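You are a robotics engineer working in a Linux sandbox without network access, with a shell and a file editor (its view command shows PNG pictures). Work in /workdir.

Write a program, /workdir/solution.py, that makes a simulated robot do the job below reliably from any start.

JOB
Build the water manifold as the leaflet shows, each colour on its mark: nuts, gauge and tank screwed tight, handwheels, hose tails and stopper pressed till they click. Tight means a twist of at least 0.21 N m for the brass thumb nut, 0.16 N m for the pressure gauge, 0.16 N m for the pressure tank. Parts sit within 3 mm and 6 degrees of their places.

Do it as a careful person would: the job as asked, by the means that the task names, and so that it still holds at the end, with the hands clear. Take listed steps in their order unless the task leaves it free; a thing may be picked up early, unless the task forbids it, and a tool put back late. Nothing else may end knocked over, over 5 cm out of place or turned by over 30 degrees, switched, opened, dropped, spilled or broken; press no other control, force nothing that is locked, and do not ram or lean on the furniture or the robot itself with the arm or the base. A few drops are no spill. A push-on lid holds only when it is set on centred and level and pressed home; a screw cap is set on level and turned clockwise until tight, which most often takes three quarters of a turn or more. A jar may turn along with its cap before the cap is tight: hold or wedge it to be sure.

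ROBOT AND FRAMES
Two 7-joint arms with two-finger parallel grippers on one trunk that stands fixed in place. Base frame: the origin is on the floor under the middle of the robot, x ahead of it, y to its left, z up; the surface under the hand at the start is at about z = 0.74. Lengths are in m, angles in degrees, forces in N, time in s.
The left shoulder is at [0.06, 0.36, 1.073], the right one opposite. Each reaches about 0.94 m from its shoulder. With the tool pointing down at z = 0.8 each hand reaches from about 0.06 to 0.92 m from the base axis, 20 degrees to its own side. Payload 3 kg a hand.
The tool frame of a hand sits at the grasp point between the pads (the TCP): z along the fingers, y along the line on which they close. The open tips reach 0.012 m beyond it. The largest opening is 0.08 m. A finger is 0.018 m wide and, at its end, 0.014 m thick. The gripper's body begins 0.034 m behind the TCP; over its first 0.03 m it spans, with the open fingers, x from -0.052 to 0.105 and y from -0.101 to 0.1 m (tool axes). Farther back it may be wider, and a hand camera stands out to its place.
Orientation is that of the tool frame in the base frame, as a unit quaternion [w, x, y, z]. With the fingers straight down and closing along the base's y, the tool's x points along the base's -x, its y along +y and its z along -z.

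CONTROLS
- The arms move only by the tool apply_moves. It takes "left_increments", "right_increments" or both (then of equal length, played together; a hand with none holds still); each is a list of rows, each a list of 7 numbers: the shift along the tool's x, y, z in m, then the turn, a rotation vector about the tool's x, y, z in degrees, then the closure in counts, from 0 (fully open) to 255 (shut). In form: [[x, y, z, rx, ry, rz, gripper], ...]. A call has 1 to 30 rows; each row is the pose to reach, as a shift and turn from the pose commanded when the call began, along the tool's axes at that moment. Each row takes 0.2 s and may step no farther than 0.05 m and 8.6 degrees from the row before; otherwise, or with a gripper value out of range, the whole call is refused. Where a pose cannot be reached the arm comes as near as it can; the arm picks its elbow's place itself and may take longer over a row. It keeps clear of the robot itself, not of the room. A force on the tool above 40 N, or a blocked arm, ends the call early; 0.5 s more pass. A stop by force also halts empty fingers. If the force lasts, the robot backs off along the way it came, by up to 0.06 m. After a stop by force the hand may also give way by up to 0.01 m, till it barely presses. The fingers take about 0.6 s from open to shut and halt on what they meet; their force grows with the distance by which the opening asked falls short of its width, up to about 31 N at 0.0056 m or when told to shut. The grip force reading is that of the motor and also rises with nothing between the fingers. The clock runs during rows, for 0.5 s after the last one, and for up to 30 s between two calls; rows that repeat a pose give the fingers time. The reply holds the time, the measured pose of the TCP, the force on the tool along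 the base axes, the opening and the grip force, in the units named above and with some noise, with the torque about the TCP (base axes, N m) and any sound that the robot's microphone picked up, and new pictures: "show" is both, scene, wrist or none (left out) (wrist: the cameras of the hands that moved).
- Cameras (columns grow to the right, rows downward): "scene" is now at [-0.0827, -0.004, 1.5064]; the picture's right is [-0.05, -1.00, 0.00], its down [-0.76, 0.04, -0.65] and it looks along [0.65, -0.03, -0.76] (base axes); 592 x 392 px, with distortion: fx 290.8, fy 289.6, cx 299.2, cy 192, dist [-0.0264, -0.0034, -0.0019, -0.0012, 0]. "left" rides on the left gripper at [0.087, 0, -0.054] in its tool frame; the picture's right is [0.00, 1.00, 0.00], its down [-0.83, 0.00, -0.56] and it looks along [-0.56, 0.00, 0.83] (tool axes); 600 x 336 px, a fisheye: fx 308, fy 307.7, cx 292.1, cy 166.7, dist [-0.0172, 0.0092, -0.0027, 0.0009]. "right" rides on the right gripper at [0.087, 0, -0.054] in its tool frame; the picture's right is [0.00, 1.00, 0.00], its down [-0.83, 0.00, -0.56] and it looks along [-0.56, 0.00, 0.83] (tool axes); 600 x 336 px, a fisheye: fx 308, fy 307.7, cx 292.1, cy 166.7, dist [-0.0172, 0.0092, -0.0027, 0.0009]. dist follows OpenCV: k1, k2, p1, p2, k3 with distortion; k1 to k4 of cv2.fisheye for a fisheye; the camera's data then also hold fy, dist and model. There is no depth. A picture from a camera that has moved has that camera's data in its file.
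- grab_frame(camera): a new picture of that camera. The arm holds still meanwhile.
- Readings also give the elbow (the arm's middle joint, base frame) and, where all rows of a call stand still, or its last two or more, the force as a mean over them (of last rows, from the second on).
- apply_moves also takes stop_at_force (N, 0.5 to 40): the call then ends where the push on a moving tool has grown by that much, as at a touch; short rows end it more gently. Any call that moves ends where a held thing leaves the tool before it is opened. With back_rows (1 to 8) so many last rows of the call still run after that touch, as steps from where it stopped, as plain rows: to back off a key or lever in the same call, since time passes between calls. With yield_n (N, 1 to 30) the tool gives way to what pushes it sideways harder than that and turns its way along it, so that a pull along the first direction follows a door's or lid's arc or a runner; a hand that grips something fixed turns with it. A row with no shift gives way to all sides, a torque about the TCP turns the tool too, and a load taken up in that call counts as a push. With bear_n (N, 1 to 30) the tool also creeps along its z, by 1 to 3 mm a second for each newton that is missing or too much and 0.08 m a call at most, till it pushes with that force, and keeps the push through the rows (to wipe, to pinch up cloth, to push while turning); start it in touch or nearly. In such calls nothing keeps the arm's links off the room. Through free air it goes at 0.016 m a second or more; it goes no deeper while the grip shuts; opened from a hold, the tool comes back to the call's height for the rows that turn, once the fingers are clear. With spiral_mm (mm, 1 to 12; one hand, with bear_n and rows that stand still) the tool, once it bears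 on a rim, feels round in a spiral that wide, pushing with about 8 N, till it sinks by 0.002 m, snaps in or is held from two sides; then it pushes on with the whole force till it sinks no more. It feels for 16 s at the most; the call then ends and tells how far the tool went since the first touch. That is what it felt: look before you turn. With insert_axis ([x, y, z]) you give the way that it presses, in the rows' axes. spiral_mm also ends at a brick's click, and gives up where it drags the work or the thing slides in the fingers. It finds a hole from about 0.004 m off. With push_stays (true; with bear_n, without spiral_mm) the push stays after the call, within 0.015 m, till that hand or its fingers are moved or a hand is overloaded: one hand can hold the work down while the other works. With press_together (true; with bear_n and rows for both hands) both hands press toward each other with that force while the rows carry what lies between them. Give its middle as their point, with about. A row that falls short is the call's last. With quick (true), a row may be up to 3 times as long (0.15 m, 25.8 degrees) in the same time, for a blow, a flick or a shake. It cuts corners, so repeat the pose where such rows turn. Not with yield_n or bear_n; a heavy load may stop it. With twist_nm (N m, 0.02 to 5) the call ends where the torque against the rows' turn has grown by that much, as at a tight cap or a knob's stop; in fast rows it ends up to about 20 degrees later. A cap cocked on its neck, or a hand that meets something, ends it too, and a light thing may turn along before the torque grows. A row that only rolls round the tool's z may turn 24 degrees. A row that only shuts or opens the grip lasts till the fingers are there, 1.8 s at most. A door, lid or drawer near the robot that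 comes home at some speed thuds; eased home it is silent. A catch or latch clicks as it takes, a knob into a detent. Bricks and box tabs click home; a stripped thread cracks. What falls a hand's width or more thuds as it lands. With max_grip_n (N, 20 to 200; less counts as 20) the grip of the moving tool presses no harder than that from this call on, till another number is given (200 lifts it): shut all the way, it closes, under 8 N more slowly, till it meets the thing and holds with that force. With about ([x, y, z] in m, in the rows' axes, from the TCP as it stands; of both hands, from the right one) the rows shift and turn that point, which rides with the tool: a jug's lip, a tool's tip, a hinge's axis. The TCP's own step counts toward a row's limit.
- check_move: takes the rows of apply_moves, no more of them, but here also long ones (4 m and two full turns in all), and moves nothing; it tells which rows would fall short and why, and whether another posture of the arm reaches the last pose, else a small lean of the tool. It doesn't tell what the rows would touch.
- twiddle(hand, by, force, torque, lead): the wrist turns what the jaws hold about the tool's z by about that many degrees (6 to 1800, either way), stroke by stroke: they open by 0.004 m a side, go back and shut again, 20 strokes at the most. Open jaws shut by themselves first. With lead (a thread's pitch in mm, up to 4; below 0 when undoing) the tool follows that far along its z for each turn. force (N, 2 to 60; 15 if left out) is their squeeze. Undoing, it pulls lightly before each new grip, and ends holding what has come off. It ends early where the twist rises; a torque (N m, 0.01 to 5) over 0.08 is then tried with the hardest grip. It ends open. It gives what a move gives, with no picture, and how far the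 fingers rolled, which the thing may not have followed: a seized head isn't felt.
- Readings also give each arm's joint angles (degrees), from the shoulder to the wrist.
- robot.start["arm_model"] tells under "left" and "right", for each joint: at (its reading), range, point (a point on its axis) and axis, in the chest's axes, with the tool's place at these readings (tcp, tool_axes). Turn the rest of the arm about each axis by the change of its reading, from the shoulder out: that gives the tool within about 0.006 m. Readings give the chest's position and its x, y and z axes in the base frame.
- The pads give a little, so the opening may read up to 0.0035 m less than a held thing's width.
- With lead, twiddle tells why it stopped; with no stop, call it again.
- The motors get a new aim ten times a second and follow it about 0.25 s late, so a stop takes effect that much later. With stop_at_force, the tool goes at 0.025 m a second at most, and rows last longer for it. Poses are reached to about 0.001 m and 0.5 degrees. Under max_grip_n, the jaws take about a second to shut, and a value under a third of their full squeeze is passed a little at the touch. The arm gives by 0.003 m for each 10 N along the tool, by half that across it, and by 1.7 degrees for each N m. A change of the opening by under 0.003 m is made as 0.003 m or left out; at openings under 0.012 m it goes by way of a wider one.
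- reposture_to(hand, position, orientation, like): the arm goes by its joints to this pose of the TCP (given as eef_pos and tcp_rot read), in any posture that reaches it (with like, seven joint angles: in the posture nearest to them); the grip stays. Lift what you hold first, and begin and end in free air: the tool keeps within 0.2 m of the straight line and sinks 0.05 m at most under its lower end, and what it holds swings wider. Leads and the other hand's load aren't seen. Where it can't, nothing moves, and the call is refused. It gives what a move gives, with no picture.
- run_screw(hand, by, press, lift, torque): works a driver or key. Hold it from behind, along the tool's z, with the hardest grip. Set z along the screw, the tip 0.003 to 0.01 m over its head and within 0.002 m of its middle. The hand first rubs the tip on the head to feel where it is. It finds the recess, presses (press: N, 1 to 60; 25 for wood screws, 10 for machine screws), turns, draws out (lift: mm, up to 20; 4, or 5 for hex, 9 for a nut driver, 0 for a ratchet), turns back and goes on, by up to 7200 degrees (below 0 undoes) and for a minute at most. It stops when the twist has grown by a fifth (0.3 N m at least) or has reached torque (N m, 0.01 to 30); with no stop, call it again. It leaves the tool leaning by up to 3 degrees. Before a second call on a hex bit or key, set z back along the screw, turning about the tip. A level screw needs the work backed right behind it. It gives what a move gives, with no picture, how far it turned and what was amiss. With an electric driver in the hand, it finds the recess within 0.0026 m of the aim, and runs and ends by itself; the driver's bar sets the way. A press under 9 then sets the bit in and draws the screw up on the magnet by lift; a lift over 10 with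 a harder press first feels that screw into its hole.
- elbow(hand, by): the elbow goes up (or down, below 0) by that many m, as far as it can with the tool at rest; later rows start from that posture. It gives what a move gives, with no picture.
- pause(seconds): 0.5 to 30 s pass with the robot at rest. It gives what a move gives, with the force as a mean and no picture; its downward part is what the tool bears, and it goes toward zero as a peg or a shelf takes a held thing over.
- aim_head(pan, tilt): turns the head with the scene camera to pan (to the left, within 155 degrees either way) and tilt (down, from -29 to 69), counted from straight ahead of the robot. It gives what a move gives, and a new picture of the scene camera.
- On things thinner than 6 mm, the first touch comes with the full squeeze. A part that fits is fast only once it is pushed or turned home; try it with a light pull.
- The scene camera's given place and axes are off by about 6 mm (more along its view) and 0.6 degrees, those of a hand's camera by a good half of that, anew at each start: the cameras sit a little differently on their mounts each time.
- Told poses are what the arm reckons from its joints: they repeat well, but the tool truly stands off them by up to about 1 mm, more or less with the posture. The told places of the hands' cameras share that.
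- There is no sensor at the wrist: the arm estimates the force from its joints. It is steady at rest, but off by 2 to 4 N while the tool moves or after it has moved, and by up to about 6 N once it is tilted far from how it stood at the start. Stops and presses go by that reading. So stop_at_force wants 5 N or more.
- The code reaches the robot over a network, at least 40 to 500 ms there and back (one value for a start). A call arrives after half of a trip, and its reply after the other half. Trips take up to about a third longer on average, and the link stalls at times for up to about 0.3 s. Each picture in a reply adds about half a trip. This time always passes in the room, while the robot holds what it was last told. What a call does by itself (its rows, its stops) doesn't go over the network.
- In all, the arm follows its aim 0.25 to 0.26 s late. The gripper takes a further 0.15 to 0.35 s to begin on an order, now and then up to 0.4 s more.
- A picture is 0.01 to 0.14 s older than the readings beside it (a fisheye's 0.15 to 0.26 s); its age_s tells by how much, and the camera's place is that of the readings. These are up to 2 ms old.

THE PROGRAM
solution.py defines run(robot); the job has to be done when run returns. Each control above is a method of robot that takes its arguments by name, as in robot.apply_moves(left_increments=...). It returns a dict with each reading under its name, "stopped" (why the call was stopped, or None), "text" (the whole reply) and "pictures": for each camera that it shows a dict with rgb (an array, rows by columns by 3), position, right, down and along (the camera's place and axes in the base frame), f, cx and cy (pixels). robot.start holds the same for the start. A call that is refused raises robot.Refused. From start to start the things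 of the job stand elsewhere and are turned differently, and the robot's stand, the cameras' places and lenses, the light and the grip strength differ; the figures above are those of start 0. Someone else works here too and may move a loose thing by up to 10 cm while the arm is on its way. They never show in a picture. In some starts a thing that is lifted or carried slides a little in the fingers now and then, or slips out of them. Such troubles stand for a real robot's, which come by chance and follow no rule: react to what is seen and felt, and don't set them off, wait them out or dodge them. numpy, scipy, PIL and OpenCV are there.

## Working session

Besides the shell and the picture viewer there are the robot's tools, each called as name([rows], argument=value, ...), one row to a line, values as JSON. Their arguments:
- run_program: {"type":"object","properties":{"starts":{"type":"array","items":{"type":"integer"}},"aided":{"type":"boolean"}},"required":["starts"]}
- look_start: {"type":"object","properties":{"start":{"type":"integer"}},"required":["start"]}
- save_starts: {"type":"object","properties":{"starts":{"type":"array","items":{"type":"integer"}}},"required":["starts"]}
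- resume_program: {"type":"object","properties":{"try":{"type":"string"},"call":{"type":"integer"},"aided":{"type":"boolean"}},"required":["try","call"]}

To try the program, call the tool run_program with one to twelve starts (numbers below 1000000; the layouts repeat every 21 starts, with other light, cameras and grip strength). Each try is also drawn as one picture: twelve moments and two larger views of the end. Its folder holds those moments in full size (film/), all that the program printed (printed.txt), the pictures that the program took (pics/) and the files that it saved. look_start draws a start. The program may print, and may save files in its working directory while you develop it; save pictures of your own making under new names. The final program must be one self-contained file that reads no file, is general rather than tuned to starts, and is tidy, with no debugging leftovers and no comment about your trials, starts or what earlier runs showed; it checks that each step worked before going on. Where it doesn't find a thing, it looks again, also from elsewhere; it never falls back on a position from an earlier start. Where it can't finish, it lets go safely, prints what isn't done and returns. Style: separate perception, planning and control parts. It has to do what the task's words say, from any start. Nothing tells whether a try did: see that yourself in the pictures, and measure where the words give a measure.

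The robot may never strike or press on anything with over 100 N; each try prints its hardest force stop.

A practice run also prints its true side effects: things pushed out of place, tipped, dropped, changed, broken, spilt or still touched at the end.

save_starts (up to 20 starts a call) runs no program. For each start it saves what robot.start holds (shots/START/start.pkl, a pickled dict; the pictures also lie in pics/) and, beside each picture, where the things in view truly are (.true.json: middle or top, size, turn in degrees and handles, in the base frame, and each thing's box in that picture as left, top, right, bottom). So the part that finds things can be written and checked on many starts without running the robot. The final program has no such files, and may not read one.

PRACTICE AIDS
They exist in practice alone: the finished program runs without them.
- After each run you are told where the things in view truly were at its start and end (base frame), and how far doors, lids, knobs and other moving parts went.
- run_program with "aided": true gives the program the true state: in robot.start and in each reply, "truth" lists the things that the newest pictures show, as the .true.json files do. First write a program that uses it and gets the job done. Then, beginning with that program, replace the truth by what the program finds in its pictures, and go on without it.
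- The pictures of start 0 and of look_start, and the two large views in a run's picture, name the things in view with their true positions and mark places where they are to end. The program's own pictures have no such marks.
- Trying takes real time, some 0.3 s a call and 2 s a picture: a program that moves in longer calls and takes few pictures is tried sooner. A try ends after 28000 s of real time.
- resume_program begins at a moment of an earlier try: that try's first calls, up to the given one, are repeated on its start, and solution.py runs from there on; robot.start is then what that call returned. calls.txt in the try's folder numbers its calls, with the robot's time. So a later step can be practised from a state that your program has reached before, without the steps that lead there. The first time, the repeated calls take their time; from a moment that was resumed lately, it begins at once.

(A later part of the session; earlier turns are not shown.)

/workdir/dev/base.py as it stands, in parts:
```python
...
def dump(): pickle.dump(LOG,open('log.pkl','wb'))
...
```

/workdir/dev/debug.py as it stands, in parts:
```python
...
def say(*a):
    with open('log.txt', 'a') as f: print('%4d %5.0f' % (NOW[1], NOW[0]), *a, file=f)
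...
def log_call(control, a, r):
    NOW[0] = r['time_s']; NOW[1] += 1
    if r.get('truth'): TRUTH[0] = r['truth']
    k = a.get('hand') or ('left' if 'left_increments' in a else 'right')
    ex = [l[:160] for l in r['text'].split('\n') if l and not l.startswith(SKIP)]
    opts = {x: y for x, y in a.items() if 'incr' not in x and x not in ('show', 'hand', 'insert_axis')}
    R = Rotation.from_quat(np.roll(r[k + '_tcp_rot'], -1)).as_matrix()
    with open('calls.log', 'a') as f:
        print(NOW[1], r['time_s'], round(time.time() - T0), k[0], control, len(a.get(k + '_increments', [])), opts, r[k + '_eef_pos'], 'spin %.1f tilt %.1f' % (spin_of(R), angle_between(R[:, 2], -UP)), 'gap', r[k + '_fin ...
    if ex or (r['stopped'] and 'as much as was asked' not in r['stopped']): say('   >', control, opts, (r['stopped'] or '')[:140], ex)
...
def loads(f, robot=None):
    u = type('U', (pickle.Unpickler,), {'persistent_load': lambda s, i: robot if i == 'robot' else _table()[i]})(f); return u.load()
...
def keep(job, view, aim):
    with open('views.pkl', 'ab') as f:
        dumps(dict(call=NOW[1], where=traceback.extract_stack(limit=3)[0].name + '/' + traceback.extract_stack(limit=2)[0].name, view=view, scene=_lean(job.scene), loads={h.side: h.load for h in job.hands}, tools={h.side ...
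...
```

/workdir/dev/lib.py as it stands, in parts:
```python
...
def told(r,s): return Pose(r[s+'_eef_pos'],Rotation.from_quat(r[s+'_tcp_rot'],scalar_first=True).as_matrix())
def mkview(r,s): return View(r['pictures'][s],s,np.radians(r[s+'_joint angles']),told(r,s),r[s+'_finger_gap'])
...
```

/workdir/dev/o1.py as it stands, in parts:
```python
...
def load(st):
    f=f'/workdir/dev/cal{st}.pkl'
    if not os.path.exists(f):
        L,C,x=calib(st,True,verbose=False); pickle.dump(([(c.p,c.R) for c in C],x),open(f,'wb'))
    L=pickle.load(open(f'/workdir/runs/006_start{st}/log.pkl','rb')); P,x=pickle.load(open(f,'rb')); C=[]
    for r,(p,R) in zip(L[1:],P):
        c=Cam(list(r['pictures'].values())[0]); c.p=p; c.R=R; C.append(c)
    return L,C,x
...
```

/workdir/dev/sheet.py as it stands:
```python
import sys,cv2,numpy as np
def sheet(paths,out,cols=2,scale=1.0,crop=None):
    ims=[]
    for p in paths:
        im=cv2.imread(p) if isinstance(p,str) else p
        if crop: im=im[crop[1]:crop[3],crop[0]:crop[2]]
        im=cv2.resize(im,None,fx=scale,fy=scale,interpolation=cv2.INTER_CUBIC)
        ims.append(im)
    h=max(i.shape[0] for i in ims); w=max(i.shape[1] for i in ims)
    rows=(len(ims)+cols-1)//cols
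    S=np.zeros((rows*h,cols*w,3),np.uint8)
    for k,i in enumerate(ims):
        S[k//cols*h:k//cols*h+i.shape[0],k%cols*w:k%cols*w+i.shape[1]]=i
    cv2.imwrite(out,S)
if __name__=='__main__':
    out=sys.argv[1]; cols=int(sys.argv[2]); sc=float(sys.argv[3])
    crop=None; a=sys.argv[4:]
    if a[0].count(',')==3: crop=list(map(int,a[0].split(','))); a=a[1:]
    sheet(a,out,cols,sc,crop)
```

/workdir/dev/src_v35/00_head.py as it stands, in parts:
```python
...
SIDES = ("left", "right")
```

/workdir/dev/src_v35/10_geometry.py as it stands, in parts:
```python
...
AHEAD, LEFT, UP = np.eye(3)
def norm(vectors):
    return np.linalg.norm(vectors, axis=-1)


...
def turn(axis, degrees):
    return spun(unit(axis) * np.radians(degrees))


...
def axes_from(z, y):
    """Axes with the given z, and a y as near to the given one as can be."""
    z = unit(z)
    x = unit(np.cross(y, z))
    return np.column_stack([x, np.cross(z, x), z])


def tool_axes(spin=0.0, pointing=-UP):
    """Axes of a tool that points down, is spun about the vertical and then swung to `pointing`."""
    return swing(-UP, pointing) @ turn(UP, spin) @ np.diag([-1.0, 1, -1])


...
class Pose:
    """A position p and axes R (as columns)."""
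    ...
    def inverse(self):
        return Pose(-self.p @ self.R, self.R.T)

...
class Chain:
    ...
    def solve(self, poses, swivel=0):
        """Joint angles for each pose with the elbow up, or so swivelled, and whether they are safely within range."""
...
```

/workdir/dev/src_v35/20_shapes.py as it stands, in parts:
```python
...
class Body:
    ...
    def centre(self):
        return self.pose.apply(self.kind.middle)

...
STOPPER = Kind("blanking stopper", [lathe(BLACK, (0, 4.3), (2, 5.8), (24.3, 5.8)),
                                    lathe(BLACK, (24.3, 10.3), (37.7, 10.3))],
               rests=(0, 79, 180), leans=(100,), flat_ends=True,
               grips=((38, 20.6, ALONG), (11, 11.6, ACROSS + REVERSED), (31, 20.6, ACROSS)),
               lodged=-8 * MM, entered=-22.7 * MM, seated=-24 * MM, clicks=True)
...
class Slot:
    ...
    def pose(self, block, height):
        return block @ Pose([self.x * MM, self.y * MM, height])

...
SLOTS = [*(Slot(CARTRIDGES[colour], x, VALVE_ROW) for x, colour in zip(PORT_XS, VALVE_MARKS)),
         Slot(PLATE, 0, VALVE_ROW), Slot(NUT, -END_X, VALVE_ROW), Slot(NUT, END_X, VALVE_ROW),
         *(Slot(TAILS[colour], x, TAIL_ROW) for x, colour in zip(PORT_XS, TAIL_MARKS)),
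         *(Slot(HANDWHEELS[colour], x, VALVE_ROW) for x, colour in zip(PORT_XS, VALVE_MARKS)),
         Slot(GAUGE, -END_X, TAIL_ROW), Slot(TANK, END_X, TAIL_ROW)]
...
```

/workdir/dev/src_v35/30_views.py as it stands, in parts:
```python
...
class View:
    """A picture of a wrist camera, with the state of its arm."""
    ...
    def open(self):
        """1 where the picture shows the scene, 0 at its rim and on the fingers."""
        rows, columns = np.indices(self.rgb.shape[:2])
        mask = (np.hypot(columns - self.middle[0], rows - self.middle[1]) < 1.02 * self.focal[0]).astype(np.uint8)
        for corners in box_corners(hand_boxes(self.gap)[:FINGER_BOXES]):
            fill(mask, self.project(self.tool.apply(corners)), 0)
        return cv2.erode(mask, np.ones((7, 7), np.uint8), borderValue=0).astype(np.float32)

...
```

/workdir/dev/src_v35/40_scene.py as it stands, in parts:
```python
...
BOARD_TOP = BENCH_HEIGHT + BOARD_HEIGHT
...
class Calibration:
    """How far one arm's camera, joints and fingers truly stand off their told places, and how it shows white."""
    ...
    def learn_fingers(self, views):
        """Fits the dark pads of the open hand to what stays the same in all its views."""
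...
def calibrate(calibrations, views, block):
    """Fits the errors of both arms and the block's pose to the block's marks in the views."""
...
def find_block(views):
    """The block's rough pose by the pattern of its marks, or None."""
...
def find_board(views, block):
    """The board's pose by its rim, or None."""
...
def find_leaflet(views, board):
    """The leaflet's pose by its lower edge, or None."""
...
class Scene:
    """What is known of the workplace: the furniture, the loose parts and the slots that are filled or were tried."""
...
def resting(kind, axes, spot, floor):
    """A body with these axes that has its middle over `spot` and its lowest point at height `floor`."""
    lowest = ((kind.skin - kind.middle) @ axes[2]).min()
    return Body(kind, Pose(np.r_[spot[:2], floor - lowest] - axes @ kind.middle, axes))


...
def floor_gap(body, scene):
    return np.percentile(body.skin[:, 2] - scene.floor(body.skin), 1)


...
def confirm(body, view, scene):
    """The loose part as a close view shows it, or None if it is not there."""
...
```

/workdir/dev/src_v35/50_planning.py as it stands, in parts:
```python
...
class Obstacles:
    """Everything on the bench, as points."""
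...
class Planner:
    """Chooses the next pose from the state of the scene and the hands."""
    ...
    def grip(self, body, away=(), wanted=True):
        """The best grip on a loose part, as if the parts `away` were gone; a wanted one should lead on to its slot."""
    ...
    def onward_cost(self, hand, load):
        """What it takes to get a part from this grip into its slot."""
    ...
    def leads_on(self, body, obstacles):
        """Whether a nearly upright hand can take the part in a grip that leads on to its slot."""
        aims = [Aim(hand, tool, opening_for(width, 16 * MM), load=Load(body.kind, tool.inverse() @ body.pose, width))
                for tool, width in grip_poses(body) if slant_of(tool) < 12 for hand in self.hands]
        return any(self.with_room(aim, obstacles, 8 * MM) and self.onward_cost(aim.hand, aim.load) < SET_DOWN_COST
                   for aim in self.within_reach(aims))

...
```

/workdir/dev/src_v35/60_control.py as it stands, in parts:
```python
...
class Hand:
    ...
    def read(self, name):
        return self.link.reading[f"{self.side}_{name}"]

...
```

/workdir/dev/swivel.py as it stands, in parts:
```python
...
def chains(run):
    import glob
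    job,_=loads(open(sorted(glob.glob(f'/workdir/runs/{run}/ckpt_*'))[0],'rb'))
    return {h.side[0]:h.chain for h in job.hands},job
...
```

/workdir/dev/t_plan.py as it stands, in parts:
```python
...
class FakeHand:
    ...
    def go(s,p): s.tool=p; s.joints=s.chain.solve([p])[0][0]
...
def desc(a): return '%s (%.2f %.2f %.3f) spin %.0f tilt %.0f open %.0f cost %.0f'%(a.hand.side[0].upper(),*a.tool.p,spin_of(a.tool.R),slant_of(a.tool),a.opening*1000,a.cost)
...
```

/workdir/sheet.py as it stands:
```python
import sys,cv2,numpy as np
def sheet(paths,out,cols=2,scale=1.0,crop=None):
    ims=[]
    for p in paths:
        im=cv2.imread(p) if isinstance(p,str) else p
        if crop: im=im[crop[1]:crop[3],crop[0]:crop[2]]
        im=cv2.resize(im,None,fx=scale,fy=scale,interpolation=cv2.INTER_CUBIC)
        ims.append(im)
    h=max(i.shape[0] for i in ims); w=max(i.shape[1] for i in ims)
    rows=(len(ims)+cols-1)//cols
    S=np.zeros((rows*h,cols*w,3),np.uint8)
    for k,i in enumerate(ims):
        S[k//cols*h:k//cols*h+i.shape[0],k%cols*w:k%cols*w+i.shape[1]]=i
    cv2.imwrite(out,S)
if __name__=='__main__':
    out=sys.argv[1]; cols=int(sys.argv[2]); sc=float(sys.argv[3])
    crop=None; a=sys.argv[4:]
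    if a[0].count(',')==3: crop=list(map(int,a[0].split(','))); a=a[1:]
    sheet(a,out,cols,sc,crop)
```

```bash
cd /workdir && for n in 404 414 419 427 432 440; do python3 - <<E
import json,numpy as np
d=json.load(open('runs/036_start226/pics/${n}_left.json'))
r,dn,al=[np.array(d[k]) for k in ('right','down','along')]
z=-0.56*dn+0.83*al; x=-0.83*dn-0.56*al
print($n,'tcp',np.round(np.array(d['position'])-0.087*x+0.054*z,3),'z',np.round(z,2),'x',np.round(x,2))
E
done; grep -n "STOPPER\b" dev/src/*.py | head; grep -n -A4 "^STOPPER" dev/src/20_shapes.py; cat dev/t_plan.py; cat dev/t_all.py | head -60
```

```text
404 tcp [0.296 0.347 0.827] z [-0.38  0.35 -0.86] x [-0.63  0.58  0.52]
414 tcp [0.311 0.037 0.797] z [ 0.51 -0.   -0.86] x [0.86 0.01 0.51]
419 tcp [0.293 0.036 0.835] z [-0. -0. -1.] x [-1.    0.01  0.  ]
427 tcp [0.309 0.036 0.795] z [-0.03  0.   -1.  ] x [-1.   -0.    0.03]
432 tcp [0.31  0.036 0.833] z [ 0.   -0.01 -1.  ] x [-1.    0.01 -0.  ]
440 tcp [0.308 0.036 0.794] z [ 0. -0. -1.] x [-1. -0. -0.]
dev/src/20_shapes.py:151:STOPPER = Kind("blanking stopper", [lathe(BLACK, (0, 4.3), (2, 5.8), (24.3, 5.8)),
dev/src/20_shapes.py:156:TAILS = {RED: hose_tail("red", RED, 1), BLUE: hose_tail("blue", BLUE, 2), BLACK: STOPPER}
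dev/src/30_views.py:268:    elif body.kind is STOPPER:   # from close by it takes the tint of what is round it
dev/src/40_scene.py:292:    if slot and slot.kind is STOPPER and STOPPER in scene.missing() and (stopper := find_on_block(scene, views)):
dev/src/40_scene.py:301:    bodies = (identify([STOPPER], spot, views, scene, scene.bodies()) for spot in spots[:5])
151:STOPPER = Kind("blanking stopper", [lathe(BLACK, (0, 4.3), (2, 5.8), (24.3, 5.8)),
152-                                    lathe(BLACK, (24.3, 10.3), (37.7, 10.3))],
153-               rests=(0, 79, 180), leans=(100,), flat_ends=True,
154-               grips=((38, 20.6, ALONG), (11, 11.6, ACROSS + REVERSED), (31, 20.6, ACROSS)),
155-               lodged=-8 * MM, entered=-22.7 * MM, seated=-24 * MM, clicks=True)
exec(open('/workdir/dev/lib.py').read())
class FakeHand:
    def __init__(s,side,chain):
        s.side,s.chain,s.load,s.gap=side,chain,None,0.08; s.outward=1 if side=='left' else -1
        s.camera=Pose([0.087,0,-0.054],axes_from([-0.5627,0,0.8267],[-0.8267,0,-0.5627])); s.park()
    def go(s,p): s.tool=p; s.joints=s.chain.solve([p])[0][0]
    def park(s): s.go(parking_pose(s))
def desc(a): return '%s (%.2f %.2f %.3f) spin %.0f tilt %.0f open %.0f cost %.0f'%(a.hand.side[0].upper(),*a.tool.p,spin_of(a.tool.R),slant_of(a.tool),a.opening*1000,a.cost)
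def simulate(S,H,verbose=True):
    P=Planner(S,H); stats=dict(ho=0,relay=0,fail=[],rows=0)
    def travel(h,goal):
        r=route(h,goal,Obstacles(S))
        if r is None: print('      NO ROUTE',h.side,h.tool.p,goal.p,Obstacles(S).room(h.tool,hand_boxes(h.gap)),Obstacles(S).room(goal,hand_boxes(h.gap))); stats['fail'].append('route')
        else:
            stats['rows']+=len(r)
            for a,b in zip([h.tool]+r,r):
                ang=np.degrees(Rotation.from_matrix(a.R.T@b.R).magnitude()); d=norm(a.p-b.p)
                assert d<0.0495 and (ang<8.55 or (ang<23.9 and d<1e-9 and angle_between(a.z,b.z)<1e-2)),(ang,d)
            assert r[-1].is_near(goal,1e-6,0.01)
            if not h.chain.solve(r)[1].all(): J,ok=h.chain.solve(r); print('      path leaves the reach',h.side,h.tool.p,goal.p,ok.astype(int),np.degrees(J[~ok][len(J[~ok])//2]).round())
        h.go(goal)
    for slot in SLOTS:
        P.start_afresh(); log=[]; t0=time.time(); odd=False
        for it in range(12):
            h=next((h for h in H if h.load),None)
            if h is None:
                a=P.fetch(slot.kind)
                if a is None:
                    t1=time.time(); n=next(filter(None,(P.nudge(b) for b in S.loose if b.kind is slot.kind)),None); odd=True
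                    if not n: log.append('NO GRIP'); break
                    log.append('PUSH %.0fs '%(time.time()-t1)+desc(n[0])+' by %s yaw %.0f>%.0f'%((n[1].tool.p-n[0].tool.p)*1000,heading(n[0].body.pose.z),heading(n[1].body.pose.z))); S.loose.remove(n[0].body); S.loose.append(n[1].body); continue
                log.append('pick %s t%.0f slant %.0f '%('' if a.body.kind is slot.kind else a.body.kind.name,a.body.tilt,angle_between(a.load.pose.z,-UP))+desc(a))
                a.hand.gap=a.opening; travel(a.hand,a.tool.backed(HOVER)); S.loose.remove(a.body); a.hand.load=a.load; a.hand.gap=a.load.width; a.hand.go(a.tool.shifted(0.025*UP)); P.other(a.hand).park()
                odd|=slant_of(a.tool)>20 or a.opening-a.load.width<0.012
            elif h.load.kind is slot.kind and (a:=P.seating(h,h.load)):
                log.append('seat '+desc(a)); travel(h,a.tool.shifted(UP*(slot.kind.touch-slot.kind.entered+0.015))); h.load=None; S.filled.append(slot); h.go(a.tool.backed(0.05)); odd|=slant_of(a.tool)>8
                k=slot.kind
                if k.clicks or k.turns:
                    o=P.over(slot,k.seated+k.length+FINGER_REACH,0) if k.clicks else P.over(slot,k.seated+k.grips[0][0]*MM+0.002,k.grips[0][1]*MM+0.01)
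                    if o is None: log.append('NO FASTEN'); odd=True
                break
            elif h.load.kind is slot.kind and (m:=P.hand_over(h,h.load)):
                log.append('over '+desc(m[0])+' > '+desc(m[1])); travel(h,m[0].tool); travel(m[1].hand,m[1].tool.backed(0.05)); h.load=None; h.park(); m[1].hand.load=m[1].load; m[1].hand.go(m[1].tool); m[1].hand.gap=m[1].load.width; stats['ho']+=1
            else:
                a=P.resting_place(h,h.load); odd=True
                if a is None: log.append('NO REST'); break
                log.append('rest t%.0f '%a.body.tilt+desc(a)); travel(h,a.tool.shifted(0.02*UP)); h.load=None; S.loose.append(a.body); h.go(a.tool.backed(HOVER)); stats['relay']+=1
        if slot not in S.filled:
            stats['fail'].append(slot.kind.name); S.filled.append(slot); odd=True
            for h in H: h.load=None
            w=[b for b in S.loose if b.kind is slot.kind]
            if w and 'NO GRIP' in log: print('   ',[(b.centre,b.tilt,heading(b.pose.z)) for b in w]); S.loose.remove(w[0])
        if verbose or odd: print('  %-16s %.1fs'%(slot.kind.name,time.time()-t0),' | '.join(log))
    return stats
if __name__=='__main__':
    for st in map(int,sys.argv[2:]) if sys.argv[2:] else STARTS:
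        S=load_scene(st); C=chains(pickle.load(open(f'/workdir/shots/{st}/start.pkl','rb'))); H=[FakeHand(k,C[k]) for k in SIDES]
        print('==',st); t=time.time(); print('  ',simulate(S,H,sys.argv[1]=='v'),'%.0fs'%(time.time()-t))
"""offline planner sim on the first checkpoint of the newest run of each layout"""
_a=__import__('sys').argv
exec(open('/workdir/dev/t_plan.py').read().split("if __name__")[0])
exec(open('/workdir/dev/debug.py').read().replace("def say(*a):","def _say(*a):").replace("def keep(","def _keep("))
_desc=desc
def desc(a): return _desc(a)+(' SWIVEL' if a.swivel else '')+(' ARM %.0f'%(1000*r) if a.forearm is not None and (r:=Obstacles(CUR[0],a.body).forearm_room(a.forearm))<0.0249 else '')
runs={}
for d in sorted(glob.glob('/workdir/runs/0*_start*')):
    if int(d.split('/')[-1][:3])>=17 and glob.glob(d+'/ckpt_*.pkl'): runs[int(d.split('start')[1])%21]=d
CUR=[None]
for lay in map(int,_a[2:]):
    if lay not in runs: continue
    d=runs[lay]; f=min(glob.glob(d+'/ckpt_*.pkl'),key=lambda f:int(f.split('_')[-1][:-4])); job,_=loads(open(f,'rb'))
    S=job.scene; S.hands=(); S.filled=[]; CUR[0]=S; H=[FakeHand(h.side,h.chain) for h in job.hands]
    print('==',lay,d,len(S.loose)); t=time.time(); print('  ',simulate(S,H,_a[1]=='v'),'%.0fs'%(time.time()-t),flush=True)
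```

```bash
cd /workdir && cat dev/lib.py | head -30; time python3 dev/t_all.py v 16 2>&1 | cut -c1-420; cat runs/036_start226/pics/419_left.json | head -40 | tr -d '\n '; ls -d runs/0*_start{16,37,58,79,100,121,163} 2>/dev/null
```

```text
import glob,pickle,time,sys,os
VERBOSE=[False]
def say(*a):
    if VERBOSE[0]: print(*a)
def keep(*a,**k): pass
for f in sorted(glob.glob('/workdir/dev/src/*.py')): exec(compile(open(f).read(),f,'exec'))
sys.path.insert(0,'/workdir')
from sheet import sheet
STARTS=(0,1,3,4,5,6,7,9,10,13,15,16)
def told(r,s): return Pose(r[s+'_eef_pos'],Rotation.from_quat(r[s+'_tcp_rot'],scalar_first=True).as_matrix())
def mkview(r,s): return View(r['pictures'][s],s,np.radians(r[s+'_joint angles']),told(r,s),r[s+'_finger_gap'])
def dataset(st,run='006'):
    L=pickle.load(open(f'/workdir/runs/{run}_start{st}/log.pkl','rb'))
    return L,[mkview(r,s) for r in L[1:] for s in r.get('pictures',{})]
def draw(view,bodies,gain=1.0,scale=1,colour=(0,255,0)):
    im=cv2.resize(np.clip(view.rgb[:,:,::-1]*float(gain),0,255).astype(np.uint8),None,fx=scale,fy=scale,interpolation=cv2.INTER_CUBIC)
    for b in bodies:
        if view.pose.local(b.centre)[2]<0.02: continue
        for u,v in (view.project(outline(b,view.pose.p,spacing=0.0015)[0])+0.5)*scale-0.5:
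            if 0<=u<im.shape[1]-1 and 0<=v<im.shape[0]-1: im[int(round(v)),int(round(u))]=colour
    return im
COL=np.array([[0,0,255],[255,0,0],[0,255,255],[0,0,0],[255,255,255],[0,0,0],[80,130,190],[40,110,60],[0,0,0]],float)
def classes(odds):
    p=(odds+1)/2; p[...,GREY]=0; p[...,HOLE]=0; p[...,WOOD]*=1-p[...,BLACK]; p[...,BENCH]*=1-p[...,BLACK]
    return np.clip(p@COL*(np.abs(odds).sum(-1,keepdims=True)>0)+128*(np.abs(odds).sum(-1,keepdims=True)==0),0,255).astype(np.uint8)
def calset(st):
    L,V=dataset(st); P,x=pickle.load(open(f'/workdir/dev/cal{st}.pkl','rb'))
    for v,(p,R) in zip(V,P): v.tool=Pose(p,R)@v.told.inverse()@v.told_tool; v.pose=Pose(p,R)
    B=flat_pose(x[12:15],np.degrees(x[15])); pts=B.apply([[x*MM,0.003,0] for x in range(-140,141,10)])
    for side in SIDES:
== 16 /workdir/runs/033_start163 17
  blue cartridge   3.5s pick  t0 slant 0 L (0.29 -0.22 0.794) spin -90 tilt 0 open 27 cost 12 | seat L (0.41 0.05 0.819) spin -106 tilt 0 open 25 cost 2
  blue cartridge   3.0s pick  t81 slant 81 R (0.58 -0.48 0.754) spin -89 tilt 0 open 39 cost 28 | over R (0.42 0.00 0.950) spin 90 tilt 41 open 33 cost 0 > L (0.42 0.02 0.974) spin -90 tilt 41 open 25 cost 0 | seat L (0.41 0.00 0.819) spin -149 tilt 0 open 25 cost 1
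  red cartridge    3.4s pick  t0 slant 0 L (0.55 0.37 0.794) spin -105 tilt 0 open 27 cost 6 | seat L (0.41 -0.05 0.819) spin -162 tilt 0 open 25 cost 3
  red cartridge    3.9s pick  t82 slant 82 L (0.63 0.32 0.755) spin 1 tilt 0 open 39 cost 28 | over L (0.42 0.00 0.950) spin -90 tilt 41 open 33 cost 0 > R (0.42 -0.02 0.973) spin 90 tilt 41 open 25 cost 0 | seat R (0.41 -0.10 0.819) spin 149 tilt 0 open 25 cost 1
  keeper plate     0.5s pick  t0 slant 7 R (0.31 -0.02 0.768) spin 90 tilt 7 open 48 cost 13 | seat R (0.41 -0.02 0.818) spin 90 tilt 7 open 46 cost 4
  thumb nut        1.7s pick  t0 slant 0 L (0.48 0.35 0.764) spin -0 tilt 0 open 45 cost 4 | seat L (0.41 0.11 0.833) spin 19 tilt 0 open 43 cost 2
  thumb nut        1.6s pick  t0 slant 25 R (0.31 -0.41 0.768) spin -45 tilt 25 open 45 cost 21 | seat R (0.41 -0.16 0.837) spin -49 tilt 25 open 43 cost 7
  blue hose tail   14.5s pick  t90 slant 90 R (0.48 -0.31 0.763) spin 75 tilt 0 open 21 cost 32 | over R (0.42 0.00 0.950) spin 90 tilt 45 open 22 cost 0 > L (0.42 0.03 0.978) spin 90 tilt 45 open 26 cost 0 | seat L (0.47 0.05 0.831) spin 20 tilt 0 open 26 cost 1
  blue hose tail   7.5s pick  t90 slant 90 R (0.45 -0.39 0.763) spin -1 tilt 0 open 17 cost 41 | over R (0.42 0.00 0.950) spin 90 tilt 45 open 22 cost 0 > L (0.42 0.03 0.978) spin 90 tilt 45 open 26 cost 0 | seat L (0.47 0.00 0.831) spin 15 tilt 0 open 26 cost 1
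  red hose tail    7.8s pick  t92 slant 70 L (0.26 0.18 0.765) spin -49 tilt 26 open 28 cost 31 | over L (0.42 0.00 0.950) spin -90 tilt 35 open 22 cost 1 > R (0.42 -0.03 0.983) spin 90 tilt 35 open 26 cost 1 | seat R (0.47 -0.05 0.831) spin 142 tilt 0 open 26 cost 1
  blanking stopper 5.8s pick  t79 slant 110 L (0.27 0.37 0.766) spin -43 tilt 31 open 37 cost 130 | rest t79 L (0.31 0.04 0.766) spin 180 tilt 31 open 31 cost 8 | pick  t79 slant 79 L (0.29 0.04 0.764) spin -0 tilt 0 open 28 cost 39 | over L (0.42 0.00 0.950) spin -90 tilt 40 open 22 cost 10 > R (0.42 -0.02 0.967) spin 90 tilt 40 open 35 cost 10 | seat R (0.47 -0.10 0.817) spin 150 tilt 0 open 35 cost 1
  blue handwheel   2.2s pick  t0 slant 0 R (0.46 -0.24 0.764) spin 90 tilt 0 open 49 cost 4 | seat R (0.41 0.05 0.843) spin 106 tilt 0 open 47 cost 3
  blue handwheel   2.6s pick  t42 slant 42 R (0.50 -0.45 0.763) spin 104 tilt 10 open 49 cost 72 | rest t0 R (0.32 -0.17 0.765) spin 135 tilt 42 open 43 cost 11 | pick  t0 slant 0 R (0.32 -0.17 0.764) spin 45 tilt 0 open 49 cost 3 | seat R (0.41 0.00 0.843) spin 61 tilt 0 open 47 cost 1
  red handwheel    2.8s pick  t0 slant 0 L (0.33 0.18 0.764) spin -60 tilt 0 open 49 cost 5 | seat L (0.41 -0.05 0.843) spin -67 tilt 0 open 47 cost 3
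  red handwheel    2.8s pick  t0 slant 0 R (0.34 0.28 0.764) spin 105 tilt 0 open 49 cost 15 | seat R (0.41 -0.10 0.843) spin 92 tilt 0 open 47 cost 2
  pressure gauge   0.7s pick  t0 slant 0 L (0.55 0.19 0.796) spin -45 tilt 0 open 57 cost 3 | seat L (0.47 0.11 0.838) spin -16 tilt 0 open 55 cost 1
  pressure tank    7.9s pick  t90 slant 90 L (0.59 -0.01 0.773) spin -121 tilt 0 open 66 cost 24 | over L (0.42 0.00 0.950) spin -90 tilt 45 open 60 cost 0 > R (0.42 -0.02 0.971) spin -90 tilt 45 open 64 cost 0 | seat R (0.47 -0.16 0.876) spin 120 tilt 0 open 64 cost 3
   {'ho': 7, 'relay': 2, 'fail': [], 'rows': 646} 72s
{"position":[0.2059,0.0363,0.8895],"right":[0.0069,1.0,-0.0036],"down":[0.8292,-0.0037,0.5589],"along":[0.5589,-0.0068,-0.8292],"f":308.0,"cx":292.1,"cy":166.7,"fy":307.7,"dist":[-0.0172,0.0092,-0.0027,0.0009],"model":"fisheye","age_s":0.21}runs/006_start16
runs/018_start16
runs/022_start58
runs/024_start79
runs/025_start79
runs/026_start100
runs/027_start121
runs/033_start163
real	1m13.260s
user	1m12.576s
sys	0m0.755s
```

```bash
cd /workdir && cat > dev/t_loop.py <<'E'
exec(open('/workdir/dev/t_plan.py').read().split("if __name__")[0])
exec(open('/workdir/dev/debug.py').read().replace("def say(*a):","def _say(*a):").replace("def keep(","def _keep("))
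d='/workdir/runs/033_start163'
f=min(glob.glob(d+'/ckpt_*.pkl'),key=lambda f:int(f.split('_')[-1][:-4])); job,_=loads(open(f,'rb'))
S=job.scene; S.hands=(); H=[FakeHand(h.side,h.chain) for h in job.hands]
k=[s.kind for s in SLOTS].index(STOPPER); S.filled=list(SLOTS[:k])
S.loose=[b for b in S.loose if b.kind not in [s.kind for s in SLOTS[:k+1]]]
print(S.board.p,S.block.p,BOARD_TOP)
for x,y,hd,tilt in [(0.295,0.035,0,79),(0.29,0.035,0,79),(0.285,0.035,0,79),(0.3,0.04,0,79),(0.295,0.035,0,84),(0.295,0.035,0,90),(0.295,0.035,5,79)]:
    b=resting(STOPPER,turn(UP,hd)@turn(LEFT,tilt),(x,y),BOARD_TOP)
    S.loose.append(b); P=Planner(S,H); H[0].go(Pose([0.3,0.036,0.835],tool_axes()))
    t=time.time(); a=P.grip(b); print(x,y,hd,tilt,b.centre.round(4),desc(a),'load',(a.load.pose.p*1000).round(1),'onward',P.onward_cost(a.hand,a.load),P.leads_on(b,Obstacles(S,b)),'%.1fs'%(time.time()-t))
    S.loose.remove(b)
E
python3 dev/t_loop.py; grep -n -A22 "^def confirm" dev/src/*.py; grep -n -A12 "def floor" dev/src/*.py;  grep -n -A8 "^def resting" dev/src/*.py; grep -n "BOARD_RIM =" -A4 dev/src/*.py
```

```text
[ 0.43 -0.02  0.75] [ 0.44 -0.02  0.8 ] 0.749
0.295 0.035 0 79 [0.29 0.04 0.76] L (0.29 0.04 0.764) spin -0 tilt 0 open 28 cost 38 load [10.8  0.   9.6] onward 29.724456561347573 True 4.0s
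0.29 0.035 0 79 [0.29 0.04 0.76] L (0.28 0.04 0.764) spin -0 tilt 0 open 28 cost 38 load [10.8  0.   9.6] onward 29.72445656134746 True 3.8s
0.285 0.035 0 79 [0.28 0.04 0.76] L (0.28 0.04 0.764) spin -0 tilt 0 open 28 cost 38 load [10.8  0.   9.6] onward 29.72445656134746 True 3.5s
0.3 0.04 0 79 [0.3  0.04 0.76] L (0.29 0.04 0.764) spin -0 tilt 0 open 28 cost 38 load [10.8  0.   9.6] onward 29.724456561347573 True 2.9s
0.295 0.035 0 84 [0.29 0.04 0.76] L (0.29 0.04 0.764) spin -0 tilt 0 open 28 cost 29 load [10.9  0.   7.1] onward 23.0 True 7.3s
0.295 0.035 0 90 [0.29 0.04 0.76] L (0.29 0.04 0.763) spin -0 tilt 0 open 28 cost 27 load [11.  0.  4.] onward 23.0 True 6.3s
0.295 0.035 5 79 [0.29 0.04 0.76] L (0.29 0.03 0.764) spin 5 tilt 0 open 28 cost 38 load [10.8  0.   9.6] onward 29.72445656134756 True 4.0s
dev/src/40_scene.py:324:def confirm(body, view, scene):
dev/src/40_scene.py-325-    """The loose part as a close view shows it, or None if it is not there."""
dev/src/40_scene.py-326-    others = scene.bodies(body)
dev/src/40_scene.py-327-    if body.kind is not PLATE:
dev/src/40_scene.py-328-        body = identify([body.kind], body.centre, [view, *body.views[:3]], scene, others)
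dev/src/40_scene.py-329-    if body is None:
dev/src/40_scene.py-330-        return None
dev/src/40_scene.py-331-    fit = fit_pose(body, [view], (4, 3, 2, 2), TOUCH_UP, others=others)
dev/src/40_scene.py-332-    on_block = scene.floor(body.centre) == BLOCK_TOP   # where a mark of its own colour may be all that is behind it
dev/src/40_scene.py-333-    share = share_in(view, fit.body, [other for other in others if not (on_block and other.kind is BLOCK)])
dev/src/40_scene.py-334-    say("confirm", body.kind.name, "ag %.2f share %.2f" % (fit.agreement, share), "shift", (fit.body.centre - body.centre) / MM)  #DBG
dev/src/40_scene.py-335-    is_there = min(fit.agreement, share) > 0.25 and fit.agreement + share > 0.95
dev/src/40_scene.py-336-    return replace(fit.body, views=body.views) if is_there else None
dev/src/40_scene.py-337-
dev/src/40_scene.py-338-
dev/src/40_scene.py-339-def see_load(load, views, scene):
dev/src/40_scene.py-340-    """Where the views show a held part to be in the hand; the first view is the holder's own."""
dev/src/40_scene.py-341-    tool, body, others = views[0].tool, Body(load.kind, views[0].tool @ load.pose), scene.bodies()
dev/src/40_scene.py-342-
dev/src/40_scene.py-343-    def fit_slid(start, reaches=(12, 8, 6, 4, 3, 2, 2)):
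dev/src/40_scene.py-344-        return fit_pose(start, views, reaches, SLID_IN_HAND, axes_from(-UP, tool.y), others, tool.p)
dev/src/40_scene.py-345-
dev/src/40_scene.py-346-    firm = fit_pose(body, views, (8, 5, 3, 2, 2), IN_HAND, tool.R, others)
dev/src/40_scene.py:138:    def floor(self, points):
dev/src/40_scene.py-139-        """The height of bench, board or block under each point."""
dev/src/40_scene.py-140-        def over(pose, solid):
dev/src/40_scene.py-141-            local = pose.local(points)[..., :2]
dev/src/40_scene.py-142-            return ((local > solid.bounds[0][:2]) & (local < solid.bounds[1][:2])).all(-1)
dev/src/40_scene.py-143-        levels = [over(self.block, BLOCK.solids[1]), over(self.board, BOARD.solids[0])]
dev/src/40_scene.py-144-        return np.select(levels, [BLOCK_TOP, BOARD_TOP], BENCH_HEIGHT)
dev/src/40_scene.py-145-
dev/src/40_scene.py-146-    def in_zone(self, point):
dev/src/40_scene.py-147-        return all(low < value < high for value, (low, high) in zip(self.board.local(point), self.ZONE))
dev/src/40_scene.py-148-
dev/src/40_scene.py-149-    def denials(self, body):
dev/src/40_scene.py-150-        """How often a close view has failed to show such a part in this very place."""
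--
dev/src/40_scene.py:189:def floor_gap(body, scene):
dev/src/40_scene.py-190-    return np.percentile(body.skin[:, 2] - scene.floor(body.skin), 1)
dev/src/40_scene.py-191-
dev/src/40_scene.py-192-
dev/src/40_scene.py-193-def plausibility(body, scene):
dev/src/40_scene.py-194-    """Less than 1 for a body that floats, sinks into the floor, stands on its head or leans."""
dev/src/40_scene.py-195-    gap = floor_gap(body, scene)
dev/src/40_scene.py-196-    tolerance = 0.5 if body.kind.is_disc or body.tilt < 30 else 15
dev/src/40_scene.py-197-    leans = min(abs(body.tilt - tilt) for tilt in body.kind.rests) > tolerance
dev/src/40_scene.py-198-    borne = np.interp(abs(gap) / MM, (1, 4, 13, 18), (1, 0.7, 0.7, 0.4))
dev/src/40_scene.py-199-    return borne * (0.75 if body.tilt > 110 else 1) * (0.8 if leans else 1)
dev/src/40_scene.py-200-
dev/src/40_scene.py-201-
dev/src/40_scene.py:159:def resting(kind, axes, spot, floor):
dev/src/40_scene.py-160-    """A body with these axes that has its middle over `spot` and its lowest point at height `floor`."""
dev/src/40_scene.py-161-    lowest = ((kind.skin - kind.middle) @ axes[2]).min()
dev/src/40_scene.py-162-    return Body(kind, Pose(np.r_[spot[:2], floor - lowest] - axes @ kind.middle, axes))
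dev/src/40_scene.py-163-
dev/src/40_scene.py-164-
dev/src/40_scene.py-165-def best_views(views, point, count):
dev/src/40_scene.py-166-    """The views that show the point from nearest and most steeply."""
dev/src/40_scene.py-167-    rim = point + circle(0.025, 0, 6)
dev/src/20_shapes.py:201:BOARD_RIM = Kind("rim", [*(cuboid(WOOD, (-420, 420), (y, y), (-9, 0)) for y in (-165, 165)),
dev/src/20_shapes.py-202-                         *(cuboid(WOOD, (x, x), (-165, 165), (-9, 0)) for x in (-420, 420))])
dev/src/20_shapes.py-203-HOLDERS = Kind("holders", [
dev/src/20_shapes.py-204-    *(lathe(WOOD, (0, radius), (height, radius), at=(side * x, y)) for side in (-1, 1) for x, y, radius, height in (
dev/src/20_shapes.py-205-        (250, -125, 12, 12), (325, -125, 12, 12), (250, 20, 17.5, 8), (325, 20, 17.5, 8), (270, 115, 18, 12))),
```

save_starts(starts=[226])

```text
shots/226: start.pkl, pics/000_scene.true.json, pics/000_right.true.json, pics/000_left.true.json
```

```bash
cd /workdir && sed -n 1,128p dev/src/60_control.py; grep -n -A28 "^class View" dev/src/30_views.py; ls runs/036_start226/pics | grep png | head -30 | tr '\n' ' '; grep -n -A10 "^def chains" dev/lib.py
```

```text
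# ======================================================================================
# Control: the hands
# ======================================================================================

class Setback(Exception):
    """An action failed in a way that can be made good. `spot` is where things may have moved."""

    def __init__(self, hand, reason, spot=None):
        super().__init__(reason)
        self.hand, self.spot = hand, spot


class Dropped(Setback):
    """The held part has left the hand."""


class OutOfReach(Setback):
    """The arm has no way to a pose, and has stayed in free air."""


class Refusal(Setback):
    """The robot has refused a call, and nothing has moved."""


class Unfinished(Exception):
    """The job cannot be taken any further."""


class Link:
    """The robot, its hands, its newest readings and the number of clicks that it has heard."""

    def __init__(self, robot):
        self.robot, self.reading, self.clicks = robot, robot.start, 0
        self.hands = [Hand(side, self) for side in SIDES]

    @property
    def fell_short(self):
        return "out of reach" in self.reading["text"]

    def call(self, control, **arguments):
        self.reading = getattr(self.robot, control)(**arguments)
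        sounds = [line for line in self.reading["text"].splitlines() if line.startswith("heard")]
        self.clicks += any("snap" in sound or "click" in sound for sound in sounds)
        log_call(control, arguments, self.reading)  #DBG
        return self.reading["stopped"] or ""


class Hand:
    """One arm with its gripper and camera. Its poses are true ones: the calibration is allowed for."""

    MOST_ROWS = 30

    def __init__(self, side, link):
        start = link.reading
        self.side, self.link, self.load, self.unreached = side, link, None, None
        self.outward = 1 if side == "left" else -1
        self.chain = Chain(start["arm_model"][side], Pose(start["chest position"], np.transpose(start["chest axes"])))
        self.calibration = Calibration(self.chain)
        self.opening = self.gap
        self.camera = self.told_tool.inverse() @ self.view().told

    def read(self, name):
        return self.link.reading[f"{self.side}_{name}"]

    @property
    def joints(self):
        return np.radians(self.read("joint angles"))

    @property
    def gap(self):
        return self.read("finger_gap")

    @property
    def told_tool(self):
        return Pose(self.read("eef_pos"), Rotation.from_quat(np.roll(self.read("tcp_rot"), -1)).as_matrix())

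    @property
    def tool(self):
        return self.calibration.deflection(self.joints) @ self.told_tool @ self.calibration.fingers

    @property
    def held(self):
        return Body(self.load.kind, self.tool @ self.load.pose)

    def view(self):
        picture = self.link.reading["pictures"][self.side]
        return View(picture, self.side, self.joints, self.told_tool, self.gap).calibrate(self.calibration)

    def rows(self, origin, poses):
        rows, previous = [], np.zeros(3)
        closure = int(round(255 * np.clip(1 - self.opening / WIDEST_OPENING, 0, 1)))
        for pose in poses:
            rotation = np.degrees(Rotation.from_matrix(origin.R.T @ pose.R).as_rotvec())
            previous = min(rotation, rotation - 360 * unit(rotation), key=lambda vector: norm(vector - previous))
            rows.append([*origin.local(pose.p).tolist(), *previous.tolist(), closure])
        return {f"{self.side}_increments": rows}

    def can_follow(self, poses):
        rows = self.rows(self.tool, poses[::-(len(poses) // self.MOST_ROWS + 1)][::-1])
        try:
            reply = self.link.robot.check_move(**rows)
        except self.link.robot.Refused:
            say("REFUSED check", sys.exception())  #DBG
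            return False
        log_check(rows, reply)  #DBG
        return not any("fall short" in key for key in reply)

    def command(self, control, **arguments):
        """Uses a control of the robot; returns why it stopped early, if it did."""
        self.unreached = None
        try:
            stopped = self.link.call(control, **arguments)
        except self.link.robot.Refused as refusal:
            raise Refusal(self, f"the robot refused a move: {refusal}") from refusal
        for hand in self.link.hands if self.opening else [self]:   # in shutting, it may take the other's load over
            if hand.load and (f"({hand.side} hand): the held thing left" in stopped or hand.gap < 4 * MM):
                lost, hand.load = hand.held, None
                raise Dropped(hand, f"the {lost.kind.name} slipped out of the hand", lost.centre)
        return stopped

    def follow(self, poses, show="none", **options):
        """Plays the poses as rows; returns why the robot stopped early, if it did."""
        origin, stopped = self.unreached or self.tool, ""
        while poses and not stopped:
            batch, poses = poses[:self.MOST_ROWS], poses[self.MOST_ROWS:]
            stopped = self.command("apply_moves", **self.rows(origin, batch), show="none" if poses else show, **options)
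70:class View:
71-    """A picture of a wrist camera, with the state of its arm."""
72-
73-    def __init__(self, picture, side, joints, tool, gap):
74-        self.rgb, self.side, self.joints, self.told_tool, self.gap = picture["rgb"], side, joints, tool, gap
75-        self.focal, self.middle = np.array([picture["f"], picture["fy"]]), np.array([picture["cx"], picture["cy"]])
76-        self.distortion = np.r_[picture["dist"][::-1], 1]
77-        self.told = Pose(picture["position"], axes_from(picture["along"], picture["down"]))
78-        self.pose, self.tool, self.white = self.told, tool, USUAL_WHITE
79-
80-    def calibrate(self, calibration):
81-        deflection = calibration.deflection(self.joints)
82-        self.pose = deflection @ self.told @ calibration.mount
83-        self.tool = deflection @ self.told_tool @ calibration.fingers
84-        if self.white is not calibration.white:
85-            self.white = calibration.white
86-            self.__dict__.pop("odds", None)
87-        return self
88-
89-    def project(self, points):
90-        local = self.pose.local(points)
91-        off_axis = norm(local[..., :2])[..., None] + 1e-12
92-        angle = np.minimum(np.arctan2(off_axis, local[..., 2:]), 1.6)
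93-        return self.middle + self.focal * angle * np.polyval(self.distortion, angle ** 2) * local[..., :2] / off_axis
94-
95-    @cached_property
96-    def open(self):
97-        """1 where the picture shows the scene, 0 at its rim and on the fingers."""
98-        rows, columns = np.indices(self.rgb.shape[:2])
000_left.png 000_right.png 000_scene.png 004_left.png 009_right.png 012_right.png 014_right.png 017_right.png 019_right.png 022_right.png 024_right.png 027_right.png 029_right.png 031_right.png 036_left.png 039_left.png 041_left.png 044_left.png 046_left.png 049_left.png 051_left.png 054_left.png 056_left.png 059_left.png 068_left.png 074_left.png 079_right.png 083_right.png 085_right.png 091_right.png 36:def chains(S):
37-    chest=Pose(S['chest position'],np.transpose(S['chest axes'])); return {k:Chain(S['arm_model'][k],chest) for k in SIDES}
38-def calset(st,run='006'):
39-    L,V=dataset(st,run); C={k:Calibration(c) for k,c in chains(L[0]).items()}
40-    f=f'/workdir/dev/cache_{run}_{st}.pkl'
41-    if not os.path.exists(f):
42-        pose=find_block([V[0],V[9]]); B=calibrate(C,[v for v in V if norm(v.pose.p-pose.p)<0.36],pose).body.pose
43-        pickle.dump(({k:(c.errors,c.white) for k,c in C.items()},B.p,B.R),open(f,'wb'))
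44-    d,p,R=pickle.load(open(f,'rb'))
45-    for k in SIDES: C[k].errors,C[k].white=d[k]
46-    for v in V: v.calibrate(C[v.side])
```

```bash
cd /workdir && cat > dev/t_loop2.py <<'E'
exec(open('/workdir/dev/t_plan.py').read().split("if __name__")[0])
import json
d='/workdir/runs/036_start226/pics/'
S0=pickle.load(open('/workdir/shots/226/start.pkl','rb')); CH=chains(S0)
mount={s:told(S0,s).inverse()@mkview(S0,s).told for s in SIDES}
def getview(n,side,gap=0.08):
    p=json.load(open(d+'%03d_%s.json'%(n,side))); p['rgb']=cv2.imread(d+'%03d_%s.png'%(n,side))[:,:,::-1].copy()
    cam=Pose(p['position'],axes_from(p['along'],p['down'])); tool=cam@mount[side].inverse()
    return View(p,side,CH[side].solve([tool])[0][0],tool,gap)
V=[getview(n,'right') for n in (12,14,17,19,22,24,27,29,31)]+[getview(n,'left') for n in (36,39,41,44,46,49,51,54,56)]
f='/workdir/dev/cal226.pkl'; C={k:Calibration(c) for k,c in CH.items()}
if not os.path.exists(f):
    block=find_block([getview(4,'left'),getview(9,'right')]); close=[v for v in V if norm(v.pose.p-block.p)<0.36]
    fit=calibrate(C,close,block)
    for side,c in C.items(): c.learn_fingers([v.calibrate(c) for v in V if v.side==side])
    V=[v.calibrate(C[v.side]) for v in V]; block=fit.body.pose; board=find_board(V,block); leaf=find_leaflet(V,board)
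    pickle.dump((C,block,board,leaf),open(f,'wb'))
C,block,board,leaf=pickle.load(open(f,'rb'))
k=[s.kind for s in SLOTS].index(STOPPER); H=[FakeHand(s,CH[s]) for s in SIDES]
S=Scene(block,board,leaf,list(SLOTS[:k]),{s:0 for s in SLOTS[:k]},(),[])
if __name__=='__main__':
  print(block.p,board.p)
  for n,gap in ((419,0.028),(432,0.037),(445,0.037)):
    v=getview(n,'left',gap).calibrate(C['left'])
    b=resting(STOPPER,turn(LEFT,79),(0.298,0.035),BOARD_TOP); S.loose=[b]
    b=confirm(b,v,S); S.loose=[b]; P=Planner(S,H); H[0].go(v.tool)
    a=P.grip(b); print(n,'centre',(b.centre*1000).round(1),'tilt %.1f'%b.tilt,'gap %.1f'%(floor_gap(b,S)*1000),desc(a),'load',(a.load.pose.p*1000).round(1),'onward',P.onward_cost(a.hand,a.load),flush=True)
E
time python3 dev/t_loop2.py; grep -n "TOUCH_UP" dev/src/*.py | head -3; sed -n 186,262p dev/src/40_scene.py
```

```text
[ 0.44 -0.02  0.8 ] [ 0.43 -0.02  0.75]
419 centre [297.6  37.6 757.6] tilt 77.4 gap 0.1 L (0.31 0.04 0.764) spin 1 tilt 0 open 37 cost 67 load [30.2  0.  11. ] onward 60
432 centre [295.5  36.8 757.2] tilt 77.4 gap -0.2 L (0.31 0.04 0.764) spin 0 tilt 0 open 37 cost 65 load [30.2  0.  11. ] onward 60
445 centre [296.3  37.2 758. ] tilt 79.0 gap 0.6 L (0.29 0.04 0.764) spin 0 tilt 0 open 28 cost 38 load [10.8  0.   9.6] onward 29.726552883035396
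dev/src/30_views.py:300:TOUCH_UP = (2 * MM, 2 * MM, 0.1 * MM, 0.2, 0.2, 2)
dev/src/40_scene.py:331:    fit = fit_pose(body, [view], (4, 3, 2, 2), TOUCH_UP, others=others)
    return evidence, evidence / max(shown, 0.3 * whole, 1)


def floor_gap(body, scene):
    return np.percentile(body.skin[:, 2] - scene.floor(body.skin), 1)


def plausibility(body, scene):
    """Less than 1 for a body that floats, sinks into the floor, stands on its head or leans."""
    gap = floor_gap(body, scene)
    tolerance = 0.5 if body.kind.is_disc or body.tilt < 30 else 15
    leans = min(abs(body.tilt - tilt) for tilt in body.kind.rests) > tolerance
    borne = np.interp(abs(gap) / MM, (1, 4, 13, 18), (1, 0.7, 0.7, 0.4))
    return borne * (0.75 if body.tilt > 110 else 1) * (0.8 if leans else 1)


def guesses_at(kinds, centre, floor, chips):
    """The few ways in which parts of these kinds would best explain the colours round a spot."""
    span = np.arange(-27, 28, 1.5)
    shifts = np.array(list(itertools.product(span, span, (0, -9, 8)))) * MM
    moves = [(chip.project(centre + shifts) - chip.half)[None] for chip in chips]
    scored = []
    for kind in kinds:
        for tilt in kind.rests + kind.leans:
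            for yaw in range(0, 360, 360 if tilt % 180 == 0 else 45 if kind.is_disc else 15):
                body = resting(kind, turn(UP, yaw) @ turn(LEFT, tilt), centre, floor)
                sums = sum(chip.evidence_when_shifted(body, move)[0] for chip, move in zip(chips, moves))
                score = sums.max() * (1 if tilt in kind.rests else 0.85)
                scored.append((score, Body(kind, body.pose.shifted(shifts[sums.argmax()]))))
    scored.sort(key=lambda guess: -guess[0])
    guesses = []
    for score, body in scored:
        alike = [other for other in guesses if other.kind is body.kind]
        distinct = all(angle_between(body.pose.z, other.pose.z) > 35 for other in alike)
        likely = score > (0.6 if alike else 0.5) * scored[0][0] > 0
        if likely and (body.tilt < 1 or not alike or distinct and len(guesses) < 4):
            guesses.append(body)
    return guesses


def identify(kinds, spot, views, scene, known):
    """The part of these kinds that best explains the views round a spot, or None."""
    centre = np.r_[spot[:2], scene.floor(spot) + 18 * MM]
    views = best_views(views, centre, 4)
    if not views:
        return None
    chips = [Chip(view, centre, 0.035 + max(kind.radius for kind in kinds), known) for view in views]
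    fits = []
    for guess in guesses_at(kinds, centre, scene.floor(spot), chips):
        fits.append(fit_pose(guess, views, others=known))
        free = fits[-1].body
        if (gap := floor_gap(free, scene)) < -MM:
            raised = Body(free.kind, free.pose.shifted(-gap * UP))
            fits[-1] = fit_pose(raised, views, (4, 3, 2, 2), AT_HEIGHT, others=known)
        if round(guess.tilt) in guess.kind.rests:
            axes = turn(UP, heading(free.pose.z)) @ turn(LEFT, guess.tilt)
            flat = resting(guess.kind, axes, free.centre, scene.floor(free.centre))
            fits.append(fit_pose(flat, views, (4, 3, 2, 2), RESTING, others=known))
    results = []
    for fit in fits:
        evidence, share = weigh(fit.body, chips)
        results.append((evidence * (1 - fit.error) * plausibility(fit.body, scene), share, fit))
    if not results:
        return None
    best, share, fit = max(results, key=lambda result: result[0])
    rival = max((score for score, _, other in results if other.body.kind is not fit.body.kind), default=0)
    fit.body.doubtful = rival > 0.75 * best or plausibility(fit.body, scene) < 0.6 or fit.body.tilt > 120
    fit.body.note = (share, fit.agreement, fit.error, [(r[2].body.kind.name, round(r[2].body.tilt), round(heading(r[2].body.pose.z)), round(r[0])) for r in results])  #DBG
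    return fit.body if share > 0.37 and fit.agreement > 0.35 else None


def find_plate(scene, views):
    """The keeper plate, where the views show it lying loose, or None."""
    pattern = [(GREY, -0.5, rectangle((-165, 165), (-28, 28))), (GREY, 1, rectangle((-149, 149), (-16, 16)))]
    plan = FloorPlan(views, BOARD_TOP + 13 * MM, scene.board.p, (0.4, 0.6), cell=4 * MM)
    pose, score = plan.match(pattern, range(0, 180, 3))
    fit = fit_pose(Body(PLATE, pose.shifted(-5 * MM * UP)), views, leeway=UNROLLED, axes=pose.R, others=scene.bodies())
real	0m15.770s
user	0m15.998s
sys	0m0.380s
```

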